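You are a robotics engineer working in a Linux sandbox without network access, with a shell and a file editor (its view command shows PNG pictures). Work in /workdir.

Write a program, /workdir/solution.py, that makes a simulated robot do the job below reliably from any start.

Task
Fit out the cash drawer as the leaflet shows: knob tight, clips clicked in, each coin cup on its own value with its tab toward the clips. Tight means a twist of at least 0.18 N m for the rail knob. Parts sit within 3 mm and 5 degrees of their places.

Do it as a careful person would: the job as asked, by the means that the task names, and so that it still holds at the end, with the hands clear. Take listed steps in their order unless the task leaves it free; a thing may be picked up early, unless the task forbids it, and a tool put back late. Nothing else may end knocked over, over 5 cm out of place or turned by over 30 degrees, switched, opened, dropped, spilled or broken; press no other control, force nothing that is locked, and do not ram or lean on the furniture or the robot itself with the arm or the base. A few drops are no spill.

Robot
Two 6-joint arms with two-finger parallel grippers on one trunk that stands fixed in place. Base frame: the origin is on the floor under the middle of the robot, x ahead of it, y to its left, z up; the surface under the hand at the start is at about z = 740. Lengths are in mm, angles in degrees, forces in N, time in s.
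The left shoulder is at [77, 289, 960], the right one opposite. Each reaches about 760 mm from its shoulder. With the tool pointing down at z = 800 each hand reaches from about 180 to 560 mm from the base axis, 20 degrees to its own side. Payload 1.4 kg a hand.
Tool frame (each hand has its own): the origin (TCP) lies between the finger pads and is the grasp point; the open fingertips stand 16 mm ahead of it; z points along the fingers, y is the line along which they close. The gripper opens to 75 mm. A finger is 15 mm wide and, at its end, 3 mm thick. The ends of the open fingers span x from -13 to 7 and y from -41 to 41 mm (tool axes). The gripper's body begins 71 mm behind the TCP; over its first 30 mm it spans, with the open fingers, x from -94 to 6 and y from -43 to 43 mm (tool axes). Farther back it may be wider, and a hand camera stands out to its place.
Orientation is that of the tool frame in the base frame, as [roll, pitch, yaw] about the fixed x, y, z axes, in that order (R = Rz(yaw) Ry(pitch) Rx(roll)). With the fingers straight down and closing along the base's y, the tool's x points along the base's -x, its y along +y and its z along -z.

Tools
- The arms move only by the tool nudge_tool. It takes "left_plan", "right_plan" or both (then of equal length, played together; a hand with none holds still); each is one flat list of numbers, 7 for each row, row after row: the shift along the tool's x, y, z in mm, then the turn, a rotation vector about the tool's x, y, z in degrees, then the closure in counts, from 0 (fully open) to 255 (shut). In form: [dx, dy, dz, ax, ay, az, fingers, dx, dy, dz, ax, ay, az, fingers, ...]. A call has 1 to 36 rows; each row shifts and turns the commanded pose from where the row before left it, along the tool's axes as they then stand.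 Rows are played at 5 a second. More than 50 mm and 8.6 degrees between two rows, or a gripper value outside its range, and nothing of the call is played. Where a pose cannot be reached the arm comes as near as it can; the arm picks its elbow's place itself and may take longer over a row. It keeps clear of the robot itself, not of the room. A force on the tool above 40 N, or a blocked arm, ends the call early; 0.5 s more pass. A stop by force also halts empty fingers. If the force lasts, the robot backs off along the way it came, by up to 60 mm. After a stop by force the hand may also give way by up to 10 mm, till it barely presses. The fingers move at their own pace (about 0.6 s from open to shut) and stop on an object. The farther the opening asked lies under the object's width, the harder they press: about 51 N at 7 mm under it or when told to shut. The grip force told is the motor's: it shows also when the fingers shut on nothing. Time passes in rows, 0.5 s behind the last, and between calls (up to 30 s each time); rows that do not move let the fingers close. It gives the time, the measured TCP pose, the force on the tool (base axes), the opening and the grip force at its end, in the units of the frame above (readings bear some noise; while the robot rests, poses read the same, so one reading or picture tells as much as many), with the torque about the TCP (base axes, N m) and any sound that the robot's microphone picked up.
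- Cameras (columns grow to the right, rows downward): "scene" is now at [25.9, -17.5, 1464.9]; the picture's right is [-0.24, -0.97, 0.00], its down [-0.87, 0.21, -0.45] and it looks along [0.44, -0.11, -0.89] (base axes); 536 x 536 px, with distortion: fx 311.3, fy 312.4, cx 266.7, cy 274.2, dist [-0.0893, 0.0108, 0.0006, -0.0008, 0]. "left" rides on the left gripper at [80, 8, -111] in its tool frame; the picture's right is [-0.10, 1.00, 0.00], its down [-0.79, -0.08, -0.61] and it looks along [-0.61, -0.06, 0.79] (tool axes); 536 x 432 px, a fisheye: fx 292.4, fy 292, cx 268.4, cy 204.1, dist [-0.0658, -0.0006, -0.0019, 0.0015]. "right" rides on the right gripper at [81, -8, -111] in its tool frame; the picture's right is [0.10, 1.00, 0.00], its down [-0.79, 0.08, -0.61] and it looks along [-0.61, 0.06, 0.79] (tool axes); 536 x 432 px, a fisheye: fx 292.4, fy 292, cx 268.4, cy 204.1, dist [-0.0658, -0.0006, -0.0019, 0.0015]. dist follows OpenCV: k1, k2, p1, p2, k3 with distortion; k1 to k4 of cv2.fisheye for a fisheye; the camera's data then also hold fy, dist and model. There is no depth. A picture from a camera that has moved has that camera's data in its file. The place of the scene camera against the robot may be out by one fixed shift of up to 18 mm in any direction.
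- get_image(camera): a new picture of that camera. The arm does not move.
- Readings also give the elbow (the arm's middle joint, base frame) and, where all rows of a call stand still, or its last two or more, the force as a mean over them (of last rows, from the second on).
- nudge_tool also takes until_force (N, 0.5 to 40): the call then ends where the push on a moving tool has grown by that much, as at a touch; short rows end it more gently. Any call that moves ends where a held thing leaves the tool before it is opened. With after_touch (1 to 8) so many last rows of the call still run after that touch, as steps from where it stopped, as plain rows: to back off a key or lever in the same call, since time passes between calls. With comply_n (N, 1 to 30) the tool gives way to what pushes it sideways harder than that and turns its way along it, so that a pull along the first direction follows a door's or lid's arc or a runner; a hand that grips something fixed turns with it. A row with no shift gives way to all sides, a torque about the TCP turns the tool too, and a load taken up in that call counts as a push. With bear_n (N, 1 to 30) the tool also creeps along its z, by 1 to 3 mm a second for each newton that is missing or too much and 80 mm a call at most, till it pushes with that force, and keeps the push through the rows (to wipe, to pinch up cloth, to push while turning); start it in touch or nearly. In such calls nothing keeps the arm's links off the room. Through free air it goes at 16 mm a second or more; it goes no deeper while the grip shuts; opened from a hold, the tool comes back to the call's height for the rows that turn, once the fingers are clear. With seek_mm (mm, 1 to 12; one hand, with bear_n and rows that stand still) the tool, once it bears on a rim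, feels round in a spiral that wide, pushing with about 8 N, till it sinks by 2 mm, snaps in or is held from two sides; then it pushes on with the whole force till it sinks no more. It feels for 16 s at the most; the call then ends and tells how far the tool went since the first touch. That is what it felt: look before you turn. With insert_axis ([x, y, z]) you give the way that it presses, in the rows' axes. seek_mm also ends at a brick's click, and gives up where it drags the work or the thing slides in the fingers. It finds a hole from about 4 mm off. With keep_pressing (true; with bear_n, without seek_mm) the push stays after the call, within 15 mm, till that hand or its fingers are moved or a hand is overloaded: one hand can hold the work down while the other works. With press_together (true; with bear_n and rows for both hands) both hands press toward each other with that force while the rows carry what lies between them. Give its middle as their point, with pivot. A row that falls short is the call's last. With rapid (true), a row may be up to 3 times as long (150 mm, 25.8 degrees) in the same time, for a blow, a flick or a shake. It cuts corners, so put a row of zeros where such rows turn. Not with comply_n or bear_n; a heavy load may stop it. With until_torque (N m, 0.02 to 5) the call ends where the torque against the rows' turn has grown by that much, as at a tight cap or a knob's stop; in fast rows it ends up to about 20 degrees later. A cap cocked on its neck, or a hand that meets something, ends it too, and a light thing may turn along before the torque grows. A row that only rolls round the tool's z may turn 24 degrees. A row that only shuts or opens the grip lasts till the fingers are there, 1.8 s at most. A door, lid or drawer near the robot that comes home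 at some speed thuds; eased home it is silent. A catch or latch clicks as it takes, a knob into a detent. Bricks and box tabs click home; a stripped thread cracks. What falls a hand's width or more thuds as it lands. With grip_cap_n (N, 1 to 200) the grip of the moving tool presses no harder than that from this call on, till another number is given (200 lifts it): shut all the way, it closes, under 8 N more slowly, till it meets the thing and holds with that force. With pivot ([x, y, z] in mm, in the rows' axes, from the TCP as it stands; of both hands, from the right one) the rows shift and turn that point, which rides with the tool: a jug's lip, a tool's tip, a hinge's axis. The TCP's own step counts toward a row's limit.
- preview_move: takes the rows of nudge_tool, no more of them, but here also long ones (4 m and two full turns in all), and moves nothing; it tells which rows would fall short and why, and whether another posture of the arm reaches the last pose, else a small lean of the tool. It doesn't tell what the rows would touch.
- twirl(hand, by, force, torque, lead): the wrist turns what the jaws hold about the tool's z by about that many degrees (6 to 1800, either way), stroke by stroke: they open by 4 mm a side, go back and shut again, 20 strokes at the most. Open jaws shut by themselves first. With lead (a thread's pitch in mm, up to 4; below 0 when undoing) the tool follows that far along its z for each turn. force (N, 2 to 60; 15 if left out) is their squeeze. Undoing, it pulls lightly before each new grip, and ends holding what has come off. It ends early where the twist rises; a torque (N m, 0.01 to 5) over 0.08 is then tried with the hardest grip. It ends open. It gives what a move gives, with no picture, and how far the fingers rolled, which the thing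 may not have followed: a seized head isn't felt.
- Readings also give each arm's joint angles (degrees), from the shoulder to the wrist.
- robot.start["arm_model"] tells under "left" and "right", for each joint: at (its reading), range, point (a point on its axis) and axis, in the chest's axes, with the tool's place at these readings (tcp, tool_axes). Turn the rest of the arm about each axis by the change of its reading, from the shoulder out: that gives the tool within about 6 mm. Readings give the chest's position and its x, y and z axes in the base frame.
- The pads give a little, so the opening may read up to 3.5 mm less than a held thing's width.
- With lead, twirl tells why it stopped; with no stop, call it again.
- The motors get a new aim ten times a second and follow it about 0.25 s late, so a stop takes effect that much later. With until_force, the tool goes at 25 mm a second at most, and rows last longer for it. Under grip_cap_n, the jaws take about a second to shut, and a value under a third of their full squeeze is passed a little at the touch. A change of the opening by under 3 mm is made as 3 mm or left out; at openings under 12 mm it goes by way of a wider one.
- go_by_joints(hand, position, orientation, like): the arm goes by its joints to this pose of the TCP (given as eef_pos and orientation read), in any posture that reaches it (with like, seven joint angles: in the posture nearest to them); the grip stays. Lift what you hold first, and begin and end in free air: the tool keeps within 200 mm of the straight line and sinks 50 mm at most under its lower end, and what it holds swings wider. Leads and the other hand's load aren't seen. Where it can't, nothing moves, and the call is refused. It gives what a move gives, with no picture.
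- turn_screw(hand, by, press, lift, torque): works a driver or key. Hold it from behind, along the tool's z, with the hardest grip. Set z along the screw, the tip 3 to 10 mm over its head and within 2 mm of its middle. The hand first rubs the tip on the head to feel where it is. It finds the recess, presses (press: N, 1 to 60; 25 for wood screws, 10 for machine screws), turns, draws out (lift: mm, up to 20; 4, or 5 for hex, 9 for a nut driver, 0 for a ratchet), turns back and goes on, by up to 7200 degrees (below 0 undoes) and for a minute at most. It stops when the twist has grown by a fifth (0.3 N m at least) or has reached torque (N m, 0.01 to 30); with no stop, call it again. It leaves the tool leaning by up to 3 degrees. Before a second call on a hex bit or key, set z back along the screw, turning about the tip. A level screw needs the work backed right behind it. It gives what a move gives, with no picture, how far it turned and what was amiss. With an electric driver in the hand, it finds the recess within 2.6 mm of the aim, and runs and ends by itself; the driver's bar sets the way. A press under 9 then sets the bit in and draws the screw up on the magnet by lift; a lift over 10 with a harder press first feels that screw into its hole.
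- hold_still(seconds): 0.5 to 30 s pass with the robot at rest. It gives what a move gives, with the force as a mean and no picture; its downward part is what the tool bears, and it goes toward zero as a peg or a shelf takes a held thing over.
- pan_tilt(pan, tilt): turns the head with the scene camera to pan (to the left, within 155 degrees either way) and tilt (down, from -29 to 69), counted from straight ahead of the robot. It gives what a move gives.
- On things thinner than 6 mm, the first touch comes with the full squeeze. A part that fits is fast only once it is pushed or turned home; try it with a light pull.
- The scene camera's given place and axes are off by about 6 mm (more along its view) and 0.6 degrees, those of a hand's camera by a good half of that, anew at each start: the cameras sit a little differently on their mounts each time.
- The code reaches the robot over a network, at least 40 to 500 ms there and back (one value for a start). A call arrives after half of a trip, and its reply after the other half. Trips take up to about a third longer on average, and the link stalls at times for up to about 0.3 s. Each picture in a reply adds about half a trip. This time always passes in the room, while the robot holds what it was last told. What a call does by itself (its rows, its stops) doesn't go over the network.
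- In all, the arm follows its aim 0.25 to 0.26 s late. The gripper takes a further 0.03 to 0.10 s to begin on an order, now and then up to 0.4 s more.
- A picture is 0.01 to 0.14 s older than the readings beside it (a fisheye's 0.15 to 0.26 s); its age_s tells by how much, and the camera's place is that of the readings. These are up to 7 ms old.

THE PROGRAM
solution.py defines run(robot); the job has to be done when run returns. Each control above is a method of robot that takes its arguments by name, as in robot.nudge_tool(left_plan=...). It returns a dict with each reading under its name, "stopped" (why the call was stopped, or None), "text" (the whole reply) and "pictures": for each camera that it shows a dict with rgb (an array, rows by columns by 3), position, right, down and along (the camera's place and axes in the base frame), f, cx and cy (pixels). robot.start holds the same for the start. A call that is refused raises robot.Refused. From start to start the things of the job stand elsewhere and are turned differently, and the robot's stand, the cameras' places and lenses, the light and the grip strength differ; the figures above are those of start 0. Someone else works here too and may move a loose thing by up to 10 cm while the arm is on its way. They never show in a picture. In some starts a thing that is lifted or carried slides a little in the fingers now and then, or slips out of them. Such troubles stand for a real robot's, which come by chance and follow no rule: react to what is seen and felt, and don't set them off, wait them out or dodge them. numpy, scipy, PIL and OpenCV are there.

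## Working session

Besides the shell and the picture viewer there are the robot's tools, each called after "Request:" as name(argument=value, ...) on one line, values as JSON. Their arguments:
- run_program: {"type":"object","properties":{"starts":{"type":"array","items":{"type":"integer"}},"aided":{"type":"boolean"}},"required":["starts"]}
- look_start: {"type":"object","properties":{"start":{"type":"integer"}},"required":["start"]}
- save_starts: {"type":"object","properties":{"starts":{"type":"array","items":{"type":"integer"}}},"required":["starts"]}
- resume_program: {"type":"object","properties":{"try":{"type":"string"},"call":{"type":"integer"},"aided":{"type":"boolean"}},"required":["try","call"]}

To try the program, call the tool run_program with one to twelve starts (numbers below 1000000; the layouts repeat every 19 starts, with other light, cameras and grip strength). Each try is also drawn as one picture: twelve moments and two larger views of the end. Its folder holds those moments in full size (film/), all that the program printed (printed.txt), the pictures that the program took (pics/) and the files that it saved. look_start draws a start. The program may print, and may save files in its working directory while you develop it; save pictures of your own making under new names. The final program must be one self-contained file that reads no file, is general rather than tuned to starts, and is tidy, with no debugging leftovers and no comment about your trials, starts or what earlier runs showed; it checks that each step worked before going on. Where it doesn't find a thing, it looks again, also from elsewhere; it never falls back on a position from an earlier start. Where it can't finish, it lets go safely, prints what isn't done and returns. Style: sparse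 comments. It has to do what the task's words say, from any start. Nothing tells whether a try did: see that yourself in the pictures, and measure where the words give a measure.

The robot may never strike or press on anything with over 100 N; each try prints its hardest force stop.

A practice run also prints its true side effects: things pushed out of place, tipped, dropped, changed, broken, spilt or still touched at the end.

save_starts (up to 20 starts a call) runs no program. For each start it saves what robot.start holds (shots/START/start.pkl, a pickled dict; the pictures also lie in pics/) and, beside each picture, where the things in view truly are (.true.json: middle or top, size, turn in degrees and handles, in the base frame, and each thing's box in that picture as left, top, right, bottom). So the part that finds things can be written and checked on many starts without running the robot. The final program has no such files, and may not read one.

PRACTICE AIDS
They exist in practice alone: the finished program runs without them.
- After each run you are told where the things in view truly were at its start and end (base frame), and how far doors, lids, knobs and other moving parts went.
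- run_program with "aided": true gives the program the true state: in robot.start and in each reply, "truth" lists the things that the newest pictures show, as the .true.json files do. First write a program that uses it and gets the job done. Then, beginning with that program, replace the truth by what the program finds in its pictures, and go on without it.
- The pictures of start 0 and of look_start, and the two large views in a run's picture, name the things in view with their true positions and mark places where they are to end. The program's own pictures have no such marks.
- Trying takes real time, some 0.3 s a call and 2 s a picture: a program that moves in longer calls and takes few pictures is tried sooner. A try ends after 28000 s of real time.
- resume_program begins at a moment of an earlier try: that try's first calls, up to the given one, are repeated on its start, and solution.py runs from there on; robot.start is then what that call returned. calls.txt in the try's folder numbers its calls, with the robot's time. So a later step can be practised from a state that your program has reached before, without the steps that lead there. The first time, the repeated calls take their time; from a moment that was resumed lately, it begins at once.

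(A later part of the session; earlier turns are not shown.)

```bash
cd /workdir && ls && cat mk.sh && wc -l dev/*.py && cat dev/s2.py
```

```text
D.pkl
P.pkl
P3.pkl
P4.pkl
PH.pkl
PH2.pkl
PKC.pkl
PL.pkl
__pycache__
ba.py
ba2.py
cmp.py
cupT.pkl
deck.py
dev
dev_026
dev_037
dv.py
floor.npy
fx.py
hyp.pkl
kin_test.py
lay.py
lg.sh
lib.py
miss.pkl
miss.py
mk.sh
mont.py
o1.txt
o2.txt
off.py
p1.py
par.py
par2.py
pics
pm.py
q1.py
q2.py
resume.txt
runs
sceneT.pkl
shots
show.py
solution.py
st.py
st2.py
start0
sub.py
t.py
t1.py
t2.py
t29.py
t30.py
t_k.py
td.py
tools.py
top.py
tp.py
tp2.py
tp3.py
tp4.py
tp5.py
tr.sh
tr1.py
up.py
v
views.pkl
views2.pkl
views3.pkl
views4.pkl
zoom.py
#!/bin/bash
cd /workdir/dev; cat k0.py k1.py v0.py k2.py glyph.py m0.py m1.py p0.py g0.py a1.py c1.py $(ls s?.py 2>/dev/null) dbg.py "$@" > ../solution.py; cd ..; python -m py_compile solution.py
    54 dev/a0.py
   231 dev/a1.py
    26 dev/base0.py
   262 dev/c1.py
    82 dev/dbg.py
    14 dev/e1.py
    25 dev/e10.py
    32 dev/e11.py
    32 dev/e12.py
    15 dev/e13.py
    30 dev/e14.py
    26 dev/e2.py
    31 dev/e3.py
    35 dev/e4.py
    55 dev/e5.py
    23 dev/e6.py
    21 dev/e7.py
     8 dev/e8.py
    12 dev/e9.py
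   332 dev/g0.py
    26 dev/glyph.py
   121 dev/k0.py
    66 dev/k1.py
    71 dev/k2.py
   133 dev/m0.py
    54 dev/m1.py
    17 dev/main.py
   357 dev/p0.py
   261 dev/s1.py
   206 dev/s2.py
   147 dev/s3.py
   342 dev/v0.py
  3147 total


def seat_divider(guide):
    """Dips the rear end and slides it into its slot up to the ledge, then feels for the front slot and levels out."""
    way = guide.arm.side
    guide.place, guide.point = -6.5 * SHIFT_X + 4.5 * PITCH, 62 * X
    guide.hover(43)
    guide.peck(38.7, None, SHIFT_Y, 0.7, 12)
    guide.go(28)
    guide.place[:2] += (3.5, 1.2 * way) - guide.offset()[:2]
    first = guide.place[1]
    for _ in range(16):
        guide.go(28, pace=1.5)
        x, y, _ = guide.offset()
        if x > -1.7:
            break
        if y * way > 3.3 or (guide.place[1] - first) * way > 9:
            way = -way
        guide.place[1] += 2.2 * way
    if guide.offset()[0] < -3:
        raise Trouble("it does not find the rear slot")
    guide.goal = shifted(guide.goal, Y * 0.8 * guide.offset()[1])
    guide.place[1], guide.place[4] = guide.offset()[1], 2.5
    guide.point = -62 * X
    guide.peck(32.6, None, 0.5 * SHIFT_Y - math.degrees(1 / 124) * YAW, 0.7, 12, lift=3, depth=5)
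    guide.place[4], guide.point = 0, np.zeros(3)
    guide.place[0] -= 2
    for h in (19, 8, -3):
        if guide.go(h) > h + 6 and guide.go(h + 9, h - 3) > h + 6:
            raise Trouble("it sticks in the slots")


def seat_rail(guide):
    """Threads the rail on the stud, then turns it till it drops on the pegs. Fingers that reach below it let go early."""
    early = guide.goal[2, 3] - LEDGE
    guide.goal = shifted(guide.goal, -Z * early)
    guide.hover(24)
    guide.peck(19.8)
    guide.peck(8.5, -math.degrees(1 / 141) * YAW, None, 1.0, 12, beyond=141 * Y)
    guide.go(early - 2)
    return guide.goal


def press(cell, arm, W):
    """Presses down from W, ever harder, and tells whether that brought a click. It ends with a light load."""
    clicks, start, down = cell.clicks, arm.W[2, 3], 3.0
    while down < 42:
        before = arm.force[2]
        stopped = arm.glide(shifted(W, -Z * down), None, 5)
        log("press", down, "F", arm.force, "sunk", start - arm.W[2, 3], "gap", arm.gap)  #D
        if stopped or cell.clicks > clicks or arm.force[2] > 32 or start - arm.W[2, 3] - BEND * arm.force[2] > 9:
            break
        down += 2.5 if arm.force[2] - before > 8 or np.linalg.norm(arm.force) > 22 else 4.5
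    arm.play([blend(arm.aim, arm.reading, 0.85)] * 2, None, 8)
    return cell.clicks > clicks


def seat_clip(guide):
    """Puts the peg in its socket and presses till it clicks."""
    clicks = guide.cell.clicks
    enter_socket(guide)
    if guide.cell.clicks == clicks:
        press(guide.cell, guide.arm, guide.at(-2))
    guide.arm.held.fast = guide.cell.clicks > clicks


def press_clip(cell, clip):
    """Presses a clip that has not clicked home with the shut fingertips."""
    top, others = apply(clip.T, (0, 0, 17.4)), cell.standing(clip)
    turns = np.array([hand_down(yaw, tilt) for yaw in range(-90, 91, 15) for tilt in range(0, 53, 6)])
    poses = np.array([pose(top - R @ (np.clip(-25 * R[2, 0], -6, 5), 0, 16), R) for R in turns])
    costs = np.array([strain(arm, poses, 30) for arm in cell.arms])
    for a, k in zip(*np.unravel_index(np.argsort(costs, axis=None), costs.shape)):
        if np.isfinite(costs[a, k]) and clearance(hand_at(poses[k], 0), others, 4) >= 4:
            arm, W = cell.arms[a], poses[k]
            cell.other(arm).park()
            arm.travel(arm.above(W, Z, 30), 0)
            arm.look()
            try:
                reach(arm, shifted(W, Z * 5), Z, (10, 0))
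                clip.fast = press(cell, arm, W)
            finally:
                arm.withdraw(Z)
            return


def seat_cup(guide):
    """Keeps off the walls till it is between them, then slides down along them and feels for the gap between the ribs."""
    x, y = guide.goal[:2, 3]
    wall, side = (1 if x > -78 else -1) * SHIFT_X, np.sign(y) * (abs(y) > 75) * SHIFT_Y
    guide.place = off = -2 * wall - 0.7 * side
    guide.hover(46)
    for h, share in ((36, 1), (27, x > -78), (19, 0)):
        guide.place = off * share
        reached = guide.go(h)
        if reached > h + 2.5 and guide.load > 3:
            guide.peck(reached, play=1.5, tries=8, depth=5)
        else:
            guide.arm.correct(guide.at(h), 0.7)
    guide.place = 4 * wall + 2 * side
    try:
        guide.peck(8.2, None, SHIFT_Y, 0.7, 10, sunk=2.5, depth=4.5, broad=True)
    except Trouble:
        guide.place = np.zeros(6)
        guide.peck(8.2, play=0.7, tries=20, sunk=2.5, depth=4.5, broad=True)
    middle = 0.5 * (guide.offset()[:2] - 2.3 * (wall + side)[:2])
    for _ in range(3):
        if np.abs(guide.offset()[:2] - middle).max() > 0.6:
            guide.place[:2] += np.clip(middle - guide.offset()[:2], -3, 3)
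            guide.go(1)
    guide.go(-1.5)


def best_stroke(cell, shunned):
    """The arm, and the hand's poses along a long and easy clockwise stroke that it can give the knob on its stud."""
    found, others = [], cell.standing(cell.knob)
    turns = np.array([pose((RAIL_X, 0, RAIL_TOP), rz(-a)) for a in np.arange(0, 560, 8)])
    for arm in cell.arms:
        for tilt in np.arange(-30, 61, 7.5):
            R = hand_down(0, tilt)
            W = turns @ pose((0, 0, 19.5) - 10 * R[:, 2], R)
            q = np.array([arm.posture.joints(shifted(W, Z * up)) for up in (-6, 12)])
            fine = (slack(q).min(0) > 3) & (np.abs(np.diff(q[0], axis=0, prepend=q[0, :1])).max(1) < 25)
            costs = np.maximum(0, 44 - q[1, :, 2]) ** 2 / 15 + np.maximum(0, q[0, :, 3] - 68) ** 2 / 25 - 0.05 * slack(q).min(0)
            costs += 6 * sum(other is arm and np.abs(q[0] - bad).max(1) < 12 for other, bad in shunned)
            for run in (20, 17, 14, 12, 10, 8, 6, 4):
                found += [(tilt ** 2 / 400 + costs[k:k + run].max() - 14 * math.log(run), arm, W[k:k + run])
                          for k in range(len(W) - run) if fine[k:k + run].all()]
    for _, arm, W in sorted(found, key=lambda f: f[0])[:400]:
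        if all(clearance(hand_at(U, 38), others, 3) >= 3 for U in W[::-2]):
            return arm, W
    raise Trouble("no hand can turn it")


def seat_knob(guide):
    guide.hover(14)
    guide.peck(10.7, play=1.0, sunk=2.0)
    return shifted(guide.goal, Z * 6.7)


def knob_height(cell, arm):
    """How far the knob stands above the rail."""
    knob = cell.knob
    T = pose((RAIL_X, 0, knob.T[2, 3]))
    sighting = Sighting(arm.look(cell.fixed[1:2]), KNOB, T, cell.seen(knob, arm), spread((0.5, 0.5, 2.5), 0.5))
    log("knob", sighting)  #D
    if sighting.score < SURE:
        knob.sure = False
        raise Trouble("it is not on the stud")
    knob.T = pose(sighting.T[:3, 3])
    return knob.T[2, 3] - RAIL_TOP


def turn_knob(arm, path, drag):
    """One stroke and back. Gives the steps made and, where the knob stopped it, the twist beyond the joints' drag."""
    if np.linalg.norm(arm.miss(path[0])[:3]) > 4.5:
        log("anchor", arm.miss(path[0]))  #D
        arm.anchor()
        arm.glide(path[0])
    arm.play([arm.aim], [0])
    if not 19 < arm.gap < 29:
        raise Trouble("the fingers missed it")
    stopped, most = arm.play([arm.order(W) for W in path[1:]], until_torque=0.45), 0.0
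    at = int(np.argmin([gap_between(W, arm.W)[1] for W in path]))
    if stopped and "torque" not in stopped:
        raise Trouble(stopped)
    if not stopped:
        drag.append(arm.torque[2])
    while stopped and at + 1 < len(path) and most < 0.36:
        at += 1
        arm.glide(path[at])
        most = max(most, arm.torque[2] - np.median(drag))
    log("stroke", at, "most %.2f" % most, arm.torque[2], arm.gap, arm.miss(path[at]))  #D
    if stopped:
        arm.play([arm.reading])
    arm.play([arm.aim], [40])
    if stopped := arm.play([arm.order(W) for W in path[at::-2] + path[:1] * 2], None, 45, 17, rapid=True):
        raise Trouble(stopped)
    return at, most


def tighten(cell, shunned):
    """Turns the knob stroke by stroke till it is down on the rail and resists with about twice the twist asked."""
    arm, stroke = best_stroke(cell, shunned)
    log("STROKE", arm.name, len(stroke), arm.posture.joints(stroke[0]), arm.posture.joints(stroke[-1]))  #D
    shunned.append((arm, arm.posture.joints(stroke[0])))
    cell.other(arm).park()
    arm.travel(arm.above(shifted(stroke[0], Z * 6), Z, 35), 40)
    try:
        h, drag, checked, turned = knob_height(cell, arm), [0.08], [], 0
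        reach(arm, shifted(stroke[0], Z * h), Z, (15, 0))
        while len(checked) < 20:
            arm.trim = np.zeros(6)
            at, most = turn_knob(arm, [shifted(W, Z * max(0, h - 0.5 - turned / 360)) for W in stroke], drag)
            turned += 8 * at
            if most or turned > 450 or at < 2:
                h, turned = knob_height(cell, arm), 0
                checked.append(h)
                if h < 2.8 and most > (0.36 if len(checked) < 14 else 0.24):
                    return
                if h > 2.8 and len(checked) > 3 and h > checked[-4] - 0.5:
                    break
        raise Trouble("it does not run down its thread")
    finally:
        arm.play([arm.aim], [42])
        arm.withdraw(Z, 35)
```

```bash
cd /workdir && cat dev/s1.py dev/a1.py
```

```text
def aligned(part, T, like):
    """Of the poses in which the part looks the same, the one nearest to like."""
    if part.kind == "knob":
        x = like[:3, 0] @ T[:3, :3]
        return T @ pose(R=rz(heading(x)))
    twins = [T]
    if part.turns == 180:
        flips = (rz(180), rx(180), ry(180))
        twins += [T @ pose(part.model.middle - R @ part.model.middle, R) for R in flips]
    return min(twins, key=lambda U: gap_between(U, like)[1])


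def reach(arm, W, way, backs):
    """Goes in to W by steps, each of which makes up for what the last one lacked."""
    for back in backs:
        U = shifted(W, way * back)
        for _ in range(3):
            stopped, miss = arm.glide(U), arm.miss(U)
            log("approach", back, miss, arm.force)  #D
            lag = -miss[:3] @ way
            if stopped or lag > 10 or lag > 2.5 and arm.force[2] > 8:
                raise Trouble("the fingers met something")
            if np.abs(miss[:3] @ W[:3, :3] * (1, 0.6, 1)).max() < (1.5 if not back else 0):
                break
            arm.correct(U, 0.9 if back else 0.7)
            if back and np.abs(miss[:3]).max() < 3.5:
                break


def take(cell, thing, hold):
    """Closes the fingers on the thing, unless a last look shows that the hold no longer suits."""
    arm = hold.arm
    cell.other(arm).park()
    above = arm.above(hold.W, hold.way, 42)
    arm.travel(above, hold.gap)
    arm.correct(above, 0.6)
    view = arm.look()
    hidden = appearance(view, thing.part, thing.T, cell.seen(thing, arm))[2] < 0.3
    seen, thing.sure = hidden or cell.review(view, arm, thing), False
    if not seen:
        raise Trouble("it is not in sight")
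    thing.T = aligned(thing.part, thing.T, hold.T)
    W = thing.T @ hold.G
    if hold.rough:
        W = shifted(hold.W, apply(W, 12 * Z) - apply(hold.W, 12 * Z))
    far, turn = gap_between(W, hold.W)[0], gap_between(thing.T, hold.T)[1]
    log("take", far, turn, clearance(hand_at(W, hold.gap), cell.standing(thing), 2))  #D
    if far > 8 or turn > 8 or slack(arm.posture.joints(W)) < 1 or clearance(hand_at(W, hold.gap), cell.standing(thing), 2) < -0.5:
        thing.sure = True
        return False
    try:
        reach(arm, W, hold.way, (13, 0))
        arm.close(thing, hold)
    except Trouble:
        arm.withdraw(hold.way)
        raise
    thing.sure = True
    return True


def hand_over(cell, leg):
    """One hand holds the thing up, and the other, led by its camera, takes it."""
    giver, taker, hold = leg.take.arm, leg.put.arm, leg.put
    thing = giver.held
    taker.park()
    giver.travel(leg.meeting @ leg.take.G)
    T = giver.W @ giver.grip
    taker.travel(leg.meeting @ hold.G @ pose((0, 0, -50)), min(75, hold.width + 18))
    try:
        for back, size in ((22, 2.2), (0, 1)):
            view = taker.look()
            giver.check_hold()
            others = cell.seen(thing, taker)
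            found = Sighting(view, thing.part, T, others, spread(2 * size, 2.2 * size))
            found = track(view, thing.part, found.T, others)
            log("passed", found, "change", (inv(T) @ found.T)[:3, 3], rotvec((inv(T) @ found.T)[:3, :3]))  #D
            if found.score < 0.5:
                raise Trouble("the other hand can't make it out")
            thing.T = T = aligned(thing.part, found.T, T)
            giver.grip, W = inv(giver.W) @ T, T @ hold.G
            if clearance(hand_at(W, taker.gap), hand_at(giver.W, giver.gap), 3) < 2:
                raise Trouble("it has turned in the fingers")
            reach(taker, W, -W[:3, 2], (back,) if back else (11, 0))
        taker.close(thing, hold)
    except Trouble:
        taker.withdraw(-taker.W[:3, 2], 50)
        raise
    giver.held = None
    giver.play([giver.aim], [min(75, giver.width + 14)])
    giver.withdraw(-giver.W[:3, 2], 50)
    giver.park()


def inspect(cell, arm, view):
    """Makes sure that the thing is still held, and finds out if it has slid in the fingers."""
    thing, W = arm.held, arm.W
    arm.check_hold()
    others, T, pads = cell.seen(thing, arm), W @ arm.grip, apply(W, (0, 0, 8))
    root = in_axes(W[:3, :3], spread((0.5, 0.4, 0.5), (0.9, 0.5, 0.4)))
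    tight = Sighting(view, thing.part, T, others, root, pads)
    score, best = max(0.4, tight.score + 0.06), twist(root @ tight.fit.tempered(15)[0], pads) @ T if tight.score > 0.4 else T
    log("held", tight, "change", (inv(T) @ best)[:3, 3], rotvec((inv(T) @ best)[:3, :3]))  #D
    trials = [(0, 1.5)] + [(turn, 5) for turn in (0, 15, -15, 30, -30, 50, -50)]
    for k, (turn, askew) in enumerate(trials if thing.part is not DIVIDER else ()):
        if k and score > 0.62:
            break
        root = in_axes(W[:3, :3], spread((3, 0.6, 3), (askew, 5, askew)))
        wide = Sighting(view, thing.part, twist(np.r_[0, 0, 0, W[:3, 1] * turn], pads) @ T, others, root, pads)
        if wide.score > score + 0.03 * bool(k):
            score, best = wide.score, wide.T
            log("SLID", wide, "change", (inv(T) @ best)[:3, 3], rotvec((inv(T) @ best)[:3, :3]))  #D
    thing.T = aligned(thing.part, best, T)
    arm.grip = inv(W) @ thing.T


def inspect_from_side(cell, arm):
    """The other hand's camera sees what the own one, which looks along the pads, can't."""
    thing, W, other = arm.held, arm.W, cell.other(arm)
    thing.T = T = W @ arm.grip
    side = unit(W[:3, 1] * np.sign(W[1, 1] * other.side) + 0.6 * Z)
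    try:
        view = cell.look_at(thing.centre, [other], (), cell.fixed[1:2], side, thing=thing)[1]
    except Trouble:
        return
    arm.check_hold()
    for size, slid in ((1, 0), (2.5, 0), (2.5, 18), (2.5, -18), (2.5, 36), (2.5, -36)):
        root = in_axes(W[:3, :3], spread((3 * size, 0.5, 3 * size), (0.4, 4 * size, 0.4)))
        sighting = Sighting(view, thing.part, T @ pose(X * slid), cell.seen(thing, other), root, apply(W, (0, 0, 8)))
        log("side", sighting, "change", (inv(T) @ sighting.T)[:3, 3], rotvec((inv(T) @ sighting.T)[:3, :3]))  #D
        if sighting.score > SURE + 0.15 * bool(slid):
            found = aligned(thing.part, sighting.T, T)
            thing.T = found if max(gap_between(found, T)) > 3 else blend(T, found, 0.5)
            arm.grip = inv(W) @ thing.T
            return


BEND = 0.22
SHIFT_X, SHIFT_Y, SHIFT_Z, ROLL, PITCH, YAW = np.eye(6)


class Guide:
    """Leads a held thing down to its goal. place is the shift and turn by which it is to be off the goal,
    point is the point of the thing, counted from the goal's origin, whose height is meant."""

    def __init__(self, cell, arm, goal):
        self.cell, self.arm, self.goal, self.place, self.point = cell, arm, goal, np.zeros(6), np.zeros(3)

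    def at(self, h):
        h -= (rot(self.place[3:]) @ self.point)[2]
        return twist(self.place + h * SHIFT_Z, self.goal[:3, 3]) @ self.goal @ inv(self.arm.grip)

    def offset(self, beyond=0):
        point = self.goal[:3, 3] + self.point + beyond
        return apply(self.arm.W @ self.arm.grip @ inv(self.goal), point) - point

    @property
    def load(self):
        """The upward force on the hand, beyond what friction in the joints feigns."""
        return max(0.0, self.arm.force[2] - 2.5)

    def go(self, *heights, pace=10.0):
        """Gives the height reached. A loaded arm bends more than its joints tell."""
        stopped = self.arm.play([self.arm.order(self.at(h)) for h in heights], None, pace)
        log("go %.1f" % heights[-1], self.place[[0, 1, 4, 5]], "is", self.offset(), "F", self.arm.force, "M", self.arm.torque * 10, "gap", self.arm.gap)  #D
        self.arm.check_hold()
        if stopped:
            raise Trouble(stopped)
        return self.offset()[2] + BEND * self.load

    def hover(self, h):
        """Comes to rest at this height, led by the cameras."""
        arm, grip = self.arm, self.arm.grip
        arm.travel(arm.above(self.at(h), Z, 14))
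        for rise in (7, 0):
            inspect(self.cell, arm, arm.look(self.cell.fixed[1:2]))
            if rise and arm.held.part is DIVIDER:
                inspect_from_side(self.cell, arm)
            if max(gap_between(inv(grip), inv(arm.grip))) > 14:
                raise Trouble("it has slid in the fingers")
            self.go(h + rise)
            arm.correct(self.at(h + rise), 0.9 if rise else 0.6)

    def has_slid(self):
        before = self.offset()
        inspect(self.cell, self.arm, self.arm.look([]))
        return np.linalg.norm(self.offset() - before) > 1.2

    def peck(self, rim, along_x=SHIFT_X, along_y=SHIFT_Y, play=0.6, tries=30, sunk=2.8, lift=4.0, depth=6.0, broad=False, beyond=0):
        """Lowers the point on the rim of its hole, each time where the hole most likely is, till it sinks.

        along_x and along_y are the changes of place that move the point by a millimetre that way, or None.
        Of a broad thing, the torque tells which side has met the rim."""
        arm, free = self.arm, np.array([along_x is not None, along_y is not None])
        moves = np.array([way for way in (along_x, along_y) if way is not None])
        spots = np.stack(np.meshgrid(*[np.arange(-4.5, 4.6, 0.25)] * len(moves)), -1).reshape(-1, len(moves))
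        sight = (arm.W @ arm.mount)[:2, 2][free]
        prior = (1 + ((spots ** 2).sum(1) - 0.5 * (spots @ sight) ** 2) / 2.2) ** -2.0
        odds, aim = prior, np.zeros(len(moves))
        for count in range(1, tries + 1):
            h = self.go(rim + lift, rim + lift, rim - 1, rim - depth)
            if h > rim - sunk and self.load < 1.5:
                arm.trim[2] = max(-8, arm.trim[2] - 2)
                h = self.go(rim - depth - 1)
            if h < rim - sunk:
                return
            if h > rim + 4 and self.load < 1:
                raise Trouble("the arm can't get down there")
            landed = self.offset(beyond)[:2][free]
            odds = odds * (1 - 0.9 * np.exp(-((spots - landed) ** 2).sum(1) / (2 * play ** 2)))
            if broad and self.load > 1.5:
                touch = arm.W[1, 3] - self.goal[1, 3] + 1000 * arm.torque[0] / arm.force[2]
                odds = odds * (1 - 0.55 * np.tanh(touch / 25) * np.tanh(2 * (spots[:, -1] - landed[-1])))
            arm.trim[2] += min(2, max(0, self.load - 2.2 * depth) / 3)
            if count % 8 == 0:
                self.go(rim + lift)
                odds = prior if self.has_slid() else odds
            target = spots[odds.argmax()]
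            self.place = self.place + (target - aim + 0.6 * np.clip(aim - landed, -3, 3)) @ moves
            aim = target
        raise Trouble("it does not go in")


def enter_socket(guide):
    guide.hover(12.5)
    guide.peck(8.3 + RAIL_TOP - guide.goal[2, 3])


def set_down(guide):
    if guide.goal[2, 3] > RAIL_TOP:
        enter_socket(guide)
    else:
        guide.hover(14)
        guide.go(4, -2.5)


def let_go(arm, gap, way):
    thing = arm.held
    thing.T, arm.held = arm.W @ arm.grip, None
    arm.play([arm.aim], [gap])
    arm.withdraw(way)


def put_away(cell, arm):
    """Lowers what the hand holds, as it hangs, onto the nearest free place or else onto what is below, and lets go."""
    thing, W, others = arm.held, arm.W, cell.obstacles(arm)
    low, centre = lowest(arm.bodies(W)), apply(W @ arm.grip, thing.part.model.middle) * (1, 1, 0)
    free = (U for place in sorted(PLACES, key=lambda p: np.linalg.norm(p - centre)) for U in [shifted(W, place - centre - Z * low)]
            if apply(arm.posture.from_base, place)[0] > 290 and slack(arm.posture.joints(U)) > 2
            and arm.deck_room(U, 40) > 25 and clearance(arm.bodies(shifted(U, Z * 6)), others, 5) >= 5)
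    try:
        U = next(free, None)
        if U is None:
            U = next(U for down in range(0, 400, 3) for U in [shifted(W, -Z * down)] if clearance(arm.bodies(U), others, 2) < 2)
        arm.travel(arm.above(U, Z, 15))
        arm.glide(U, None, 8)
    finally:
        if arm.held:
            let_go(arm, min(75, arm.gap + 14), Z)
        thing.sure = False


class Trouble(Exception):
    """A step did not work out."""


def lowest(bodies):
    return min(apply(T, model.corners)[:, 2].min() for model, T in bodies)


def in_axes(R, root):
    return np.kron(np.eye(2), R) @ root


class Arm:
    """One arm with its camera. Poses named W are the hand's true ones, in the station's frame."""

    def __init__(self, cell, name):
        self.cell, self.name, self.side = cell, name, 1 if name == "left" else -1
        self.read(cell.robot.start)
        self.mount = self.stated_mount = inv(self.reading) @ View(cell.robot.start["pictures"][name]).T
        self.mount_root = in_axes(self.mount[:3, :3], spread((3, 3, 7), 0.4))
        self.rest = inverse(self.side, pose((300, 520 * self.side, 930), hand_down(30 * self.side)))
        self.aim, self.trim, self.closure, self.gain = self.reading, np.zeros(6), 0.0, np.ones(3)
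        self.posture = self.held = self.grip = self.width = None

    def read(self, reply):
        self.told = dict(position=reply[self.name + "_eef_pos"], orientation=reply[self.name + "_orientation"],
                         like=reply[self.name + "_joint angles"])
        self.reading = pose(self.told["position"], Rotation.from_euler("xyz", self.told["orientation"], degrees=True).as_matrix())
        self.q, self.gap = inverse(self.side, self.reading), reply[self.name + "_finger_gap"]
        self.force, self.torque = np.array(reply[self.name + "_force"]), np.array(reply[self.name + "_torque"])

    @property
    def W(self):
        return self.posture.true(self.q)

    def bodies(self, W, gap=None):
        held = [(self.held.part.model, W @ self.grip)] if self.held else []
        return hand_at(W, self.gap if gap is None else gap) + held

    def order(self, W):
        """The pose to command for the hand to be at W."""
        for share in (1, 0.5, 0):
            q = self.posture.joints(twist(share * self.trim, W[:3, 3]) @ W)
            if slack(q) > 0:
                return forward(self.side, q)
        raise Trouble("out of reach")

    def deck_room(self, W, gap):
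        """How far the robot reckons the hand to be from its own deck, up to 28 mm. It won't go much nearer than 20."""
        q = self.posture.joints(W)
        near = slack(q) > 0 and apply(self.posture.from_base, W[:3, 3])[0] < 380
        return clearance(hand_at(forward(self.side, q), gap), [(DECK, HERE)], 28) if near else 28

    def play(self, poses, gaps=None, pace=45.0, swing=8.4, **options):
        """Plays commanded poses, each with an opening or None. Tells why the arm stopped early, if it did."""
        rows, last = [], self.aim
        for T, gap in zip(poses, gaps or [None] * len(poses)):
            if gap is not None:
                self.closure = float(np.clip(255 - gap * 255 / 75, 0, 255))
            far, turn = gap_between(last, T)
            count = max(1, math.ceil(far / pace), math.ceil(turn / swing))
            rows += [(blend(last, T, (i + 1) / count), self.closure) for i in range(count)]
            last = T
        for first in range(0, len(rows), 36):
            plan, last = [], self.aim
            for T, closure in rows[first:first + 36]:
                step, last = inv(last) @ T, T
                plan += [*map(float, step[:3, 3]), *map(float, rotvec(step[:3, :3])), closure]
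            reply = self.cell.call("nudge_tool", **{self.name + "_plan": plan}, **options)
            self.aim = self.reading if reply["stopped"] else last
            if reply["stopped"]:
                log("STOP", self.name, reply["stopped"])  #D
                if "force on the tool" in reply["stopped"]:
                    self.anchor()
                return reply["stopped"]
            if "out of reach" in reply["text"]:
                log("STOP", self.name, [line for line in reply["text"].splitlines() if "out of reach" in line])  #D
                self.anchor()
                return "the arm fell short"

    def anchor(self):
        """Makes the commanded pose, from which rows count, the measured one again."""
        self.aim = self.reading
        if self.cell.call("go_by_joints", hand=self.name, **self.told)["stopped"]:
            self.aim = self.reading

    def glide(self, W, gap=None, pace=25.0, **options):
        return self.play([self.order(W)], [gap], pace, **options)

    def miss(self, W):
        here = self.W
        return np.r_[W[:3, 3] - here[:3, 3], rotvec(W[:3, :3] @ here[:3, :3].T)]

    def correct(self, W, gain=1.0):
        """Lets later commands make up for what the hand now lacks of W."""
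        self.trim = np.clip(self.trim + self.miss(W) * np.repeat((gain, 0.7), 3), *np.outer((-1, 1), np.repeat((7, 2), 3)))

    def above(self, W, way, far):
        """The pose that far from W along the way, drawn toward the shoulder if it is out of reach."""
        inward = unit((apply(self.posture.base, self.posture.foot) - W[:3, 3]) * (1, 1, 0))
        poses = (shifted(W, way * far + inward * far * pull) for pull in (0, 0.1, 0.2, 0.35, 0.6, 1, -0.3, -0.6))
        return next((U for U in poses if slack(self.posture.joints(U)) > 1), W)

    def raised(self, W, height):
        up = max(0.0, height - lowest(self.bodies(W)))
        return [self.above(W, Z, min(up, 30)), self.above(W, Z, up)]

    def arc(self, A, B):
        """Hand poses from A to B with the joints turning evenly."""
        first, last = self.posture.joints(A), self.posture.joints(B)
        count = max(1, math.ceil(np.abs(last - first).max() / 7.5))
        while True:
            path = [self.posture.true(first + (last - first) * i / count) for i in range(count + 1)]
            if all(far < 44 and turn < 8.2 for far, turn in map(gap_between, path, path[1:])):
                return path[1:]
            count += 1

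    def routes(self, A, B):
        """Ways from A to B as rise, passage and descent, plain ones first."""
        far, turn = gap_between(A, B)
        if far < 130 and turn < 35:
            yield [], [blend(A, B, t) for t in np.linspace(0, 1, int(far / 20 + turn / 6) + 2)[1:]], []
        for height in (92, 140, 200):
            rise, descent = self.raised(A, height), self.raised(B, height)[::-1]
            yield rise, self.arc(rise[-1], descent[0]), descent[1:] + [B]
            middle = (self.posture.joints(rise[-1]) + self.posture.joints(descent[0])) / 2
            middle[1:5] = 20, 85, 60, 0
            middle = self.posture.true(middle)
            yield rise, self.arc(rise[-1], middle) + self.arc(middle, descent[0]), descent[1:] + [B]

    def travel(self, W, gap=None):
        """Goes to W by a way that is clear of all that is known."""
        self.trim, start = np.zeros(6), self.W
        if slack(self.posture.joints(W)) < 0.5:
            raise Trouble("out of reach")
        if slack(self.q) < 0.5:
            start = self.posture.true(np.clip(self.q, LOW + (1, 1, 23, 1, 1, 1), HIGH - 1))
        others, wide = self.cell.obstacles(self), max(self.gap, gap or 0)

        def free(U):
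            return clearance(self.bodies(U, wide), others, 14)

        for rise, passage, descent in self.routes(start, W):
            need = min(12, free(rise[-1] if rise else start) - 1, free(passage[-1]) - 1)
            if all(slack(self.posture.joints(U)) > 0.3 for U in rise + passage + descent) and all(
                    free(U) >= max(need, 3 if rise else 1) for U in passage):
                path = rise + (passage if rise else passage[-1:]) + descent
                path = [U for U, before in zip(path, [start] + path) if max(gap_between(U, before)) > 0.3] or [W]
                stopped = self.play([self.order(U) for U in path], [None] * min(len(rise), len(path) - 1) + [gap] * len(path))
                self.check_hold()
                if not stopped and np.linalg.norm(self.miss(W)[:3]) > 14:
                    self.anchor()
                    stopped = self.glide(W)
                if stopped or np.linalg.norm(self.miss(W)[:3]) > 14:
                    raise Trouble(stopped or "the arm fell short")
                return
        raise Trouble("no free way")

    @property
    def parked(self):
        return np.abs(self.q - self.rest).max() < 5

    def park(self):
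        if not self.parked:
            self.travel(self.posture.true(self.rest))

    def close(self, thing, hold):
        """Grips the thing, which the pads then centre and square."""
        self.play([self.aim], [0])
        log("closed", self.gap, hold.width)  #D
        if not max(0.5, hold.width - (14 if hold.rough else 4.5)) < self.gap < hold.width + 3:
            self.play([self.aim], [max(hold.gap, self.gap + 6)])
            raise Trouble("the fingers missed it")
        pads = inv(self.W) @ thing.T @ hold.G
        turn = np.degrees(np.cross(pads[:3, 1], Y)) * (not hold.rough)
        square = twist(np.r_[0, -apply(pads, 12 * Z)[1], 0, turn], apply(pads, 12 * Z))
        self.held, self.grip, self.width = thing, square @ pads @ inv(hold.G), self.gap

    def check_hold(self):
        if self.held and self.gap < max(0.45, 0.4 * self.width - 1):
            self.held.T, self.held.sure, self.held = self.W @ self.grip, False, None
            raise Trouble("it slipped out")

    def withdraw(self, way, far=42):
        W, self.trim = self.W, np.zeros(6)
        self.play([self.order(self.above(W, way, far * share)) for share in (0.5, 1)], None, 15)

    def picture(self):
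        time.sleep(0.25)
        view = View(self.cell.call("get_image", camera=self.name)["pictures"][self.name])
        self.reading = view.T @ inv(self.stated_mount)
        self.q = inverse(self.side, self.reading)
        return view

    def calibrate(self):
        """Finds how the camera sits on the hand from the fingers in a picture."""
        view = self.picture()
        view.T = self.mount
        fit = Fit([(view, [(BOARD, inv(self.W))])], [(make_hand(round(self.gap, 1)), HERE)], self.mount[:3, 3], self.mount_root, spacing=3)
        log("mount", self.name, self.mount_root @ fit.z, fit.support, fit.seen)  #D
        if fit.support > 0.35:
            z, information = fit.tempered(40)
            self.mount = inv(twist(self.mount_root @ z, self.mount[:3, 3])) @ self.mount
            self.mount_root = self.mount_root @ np.linalg.cholesky(np.linalg.inv(information))
        return fit.support > 0.35

    def look(self, marks=None):
        """A picture, with the camera placed by the marks in it: by default the board and the drawer."""
        view, cell = self.picture(), self.cell
        marks = cell.fixed[:2] if marks is None else marks
        for again in (False, True) if marks else ():
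            W = self.posture.foresee(self.q)
            view.T = W @ self.mount
            others = [body for body in cell.seen(None, self) if all(body[0] is not model for model, _ in marks)]
            vague = np.linalg.norm(self.posture.root[:3]) > 6
            fit = Fit([(view, others)], marks, W[:3, 3], self.posture.root, starts=6 if vague else 3)
            view.placed = fit.seen > (120 if vague else 20) and fit.support > (0.42 if vague else 0.3)
            log("look", self.name, W[:3, 3], "fix", self.posture.root @ fit.z, "sup %.2f" % fit.support, fit.seen, view.placed)  #D
            if view.placed:
                z, information = fit.tempered(30)
                self.posture.learn(-z, information)
            if view.placed or again or fit.seen < 150:
                break
            self.posture.doubt(5, 0.7)
        view.T = self.W @ self.mount
        if self.held:
            self.held.T = self.W @ self.grip
        self.gain = balance(view, cell.seen(None, self), self.gain)
        return view
```

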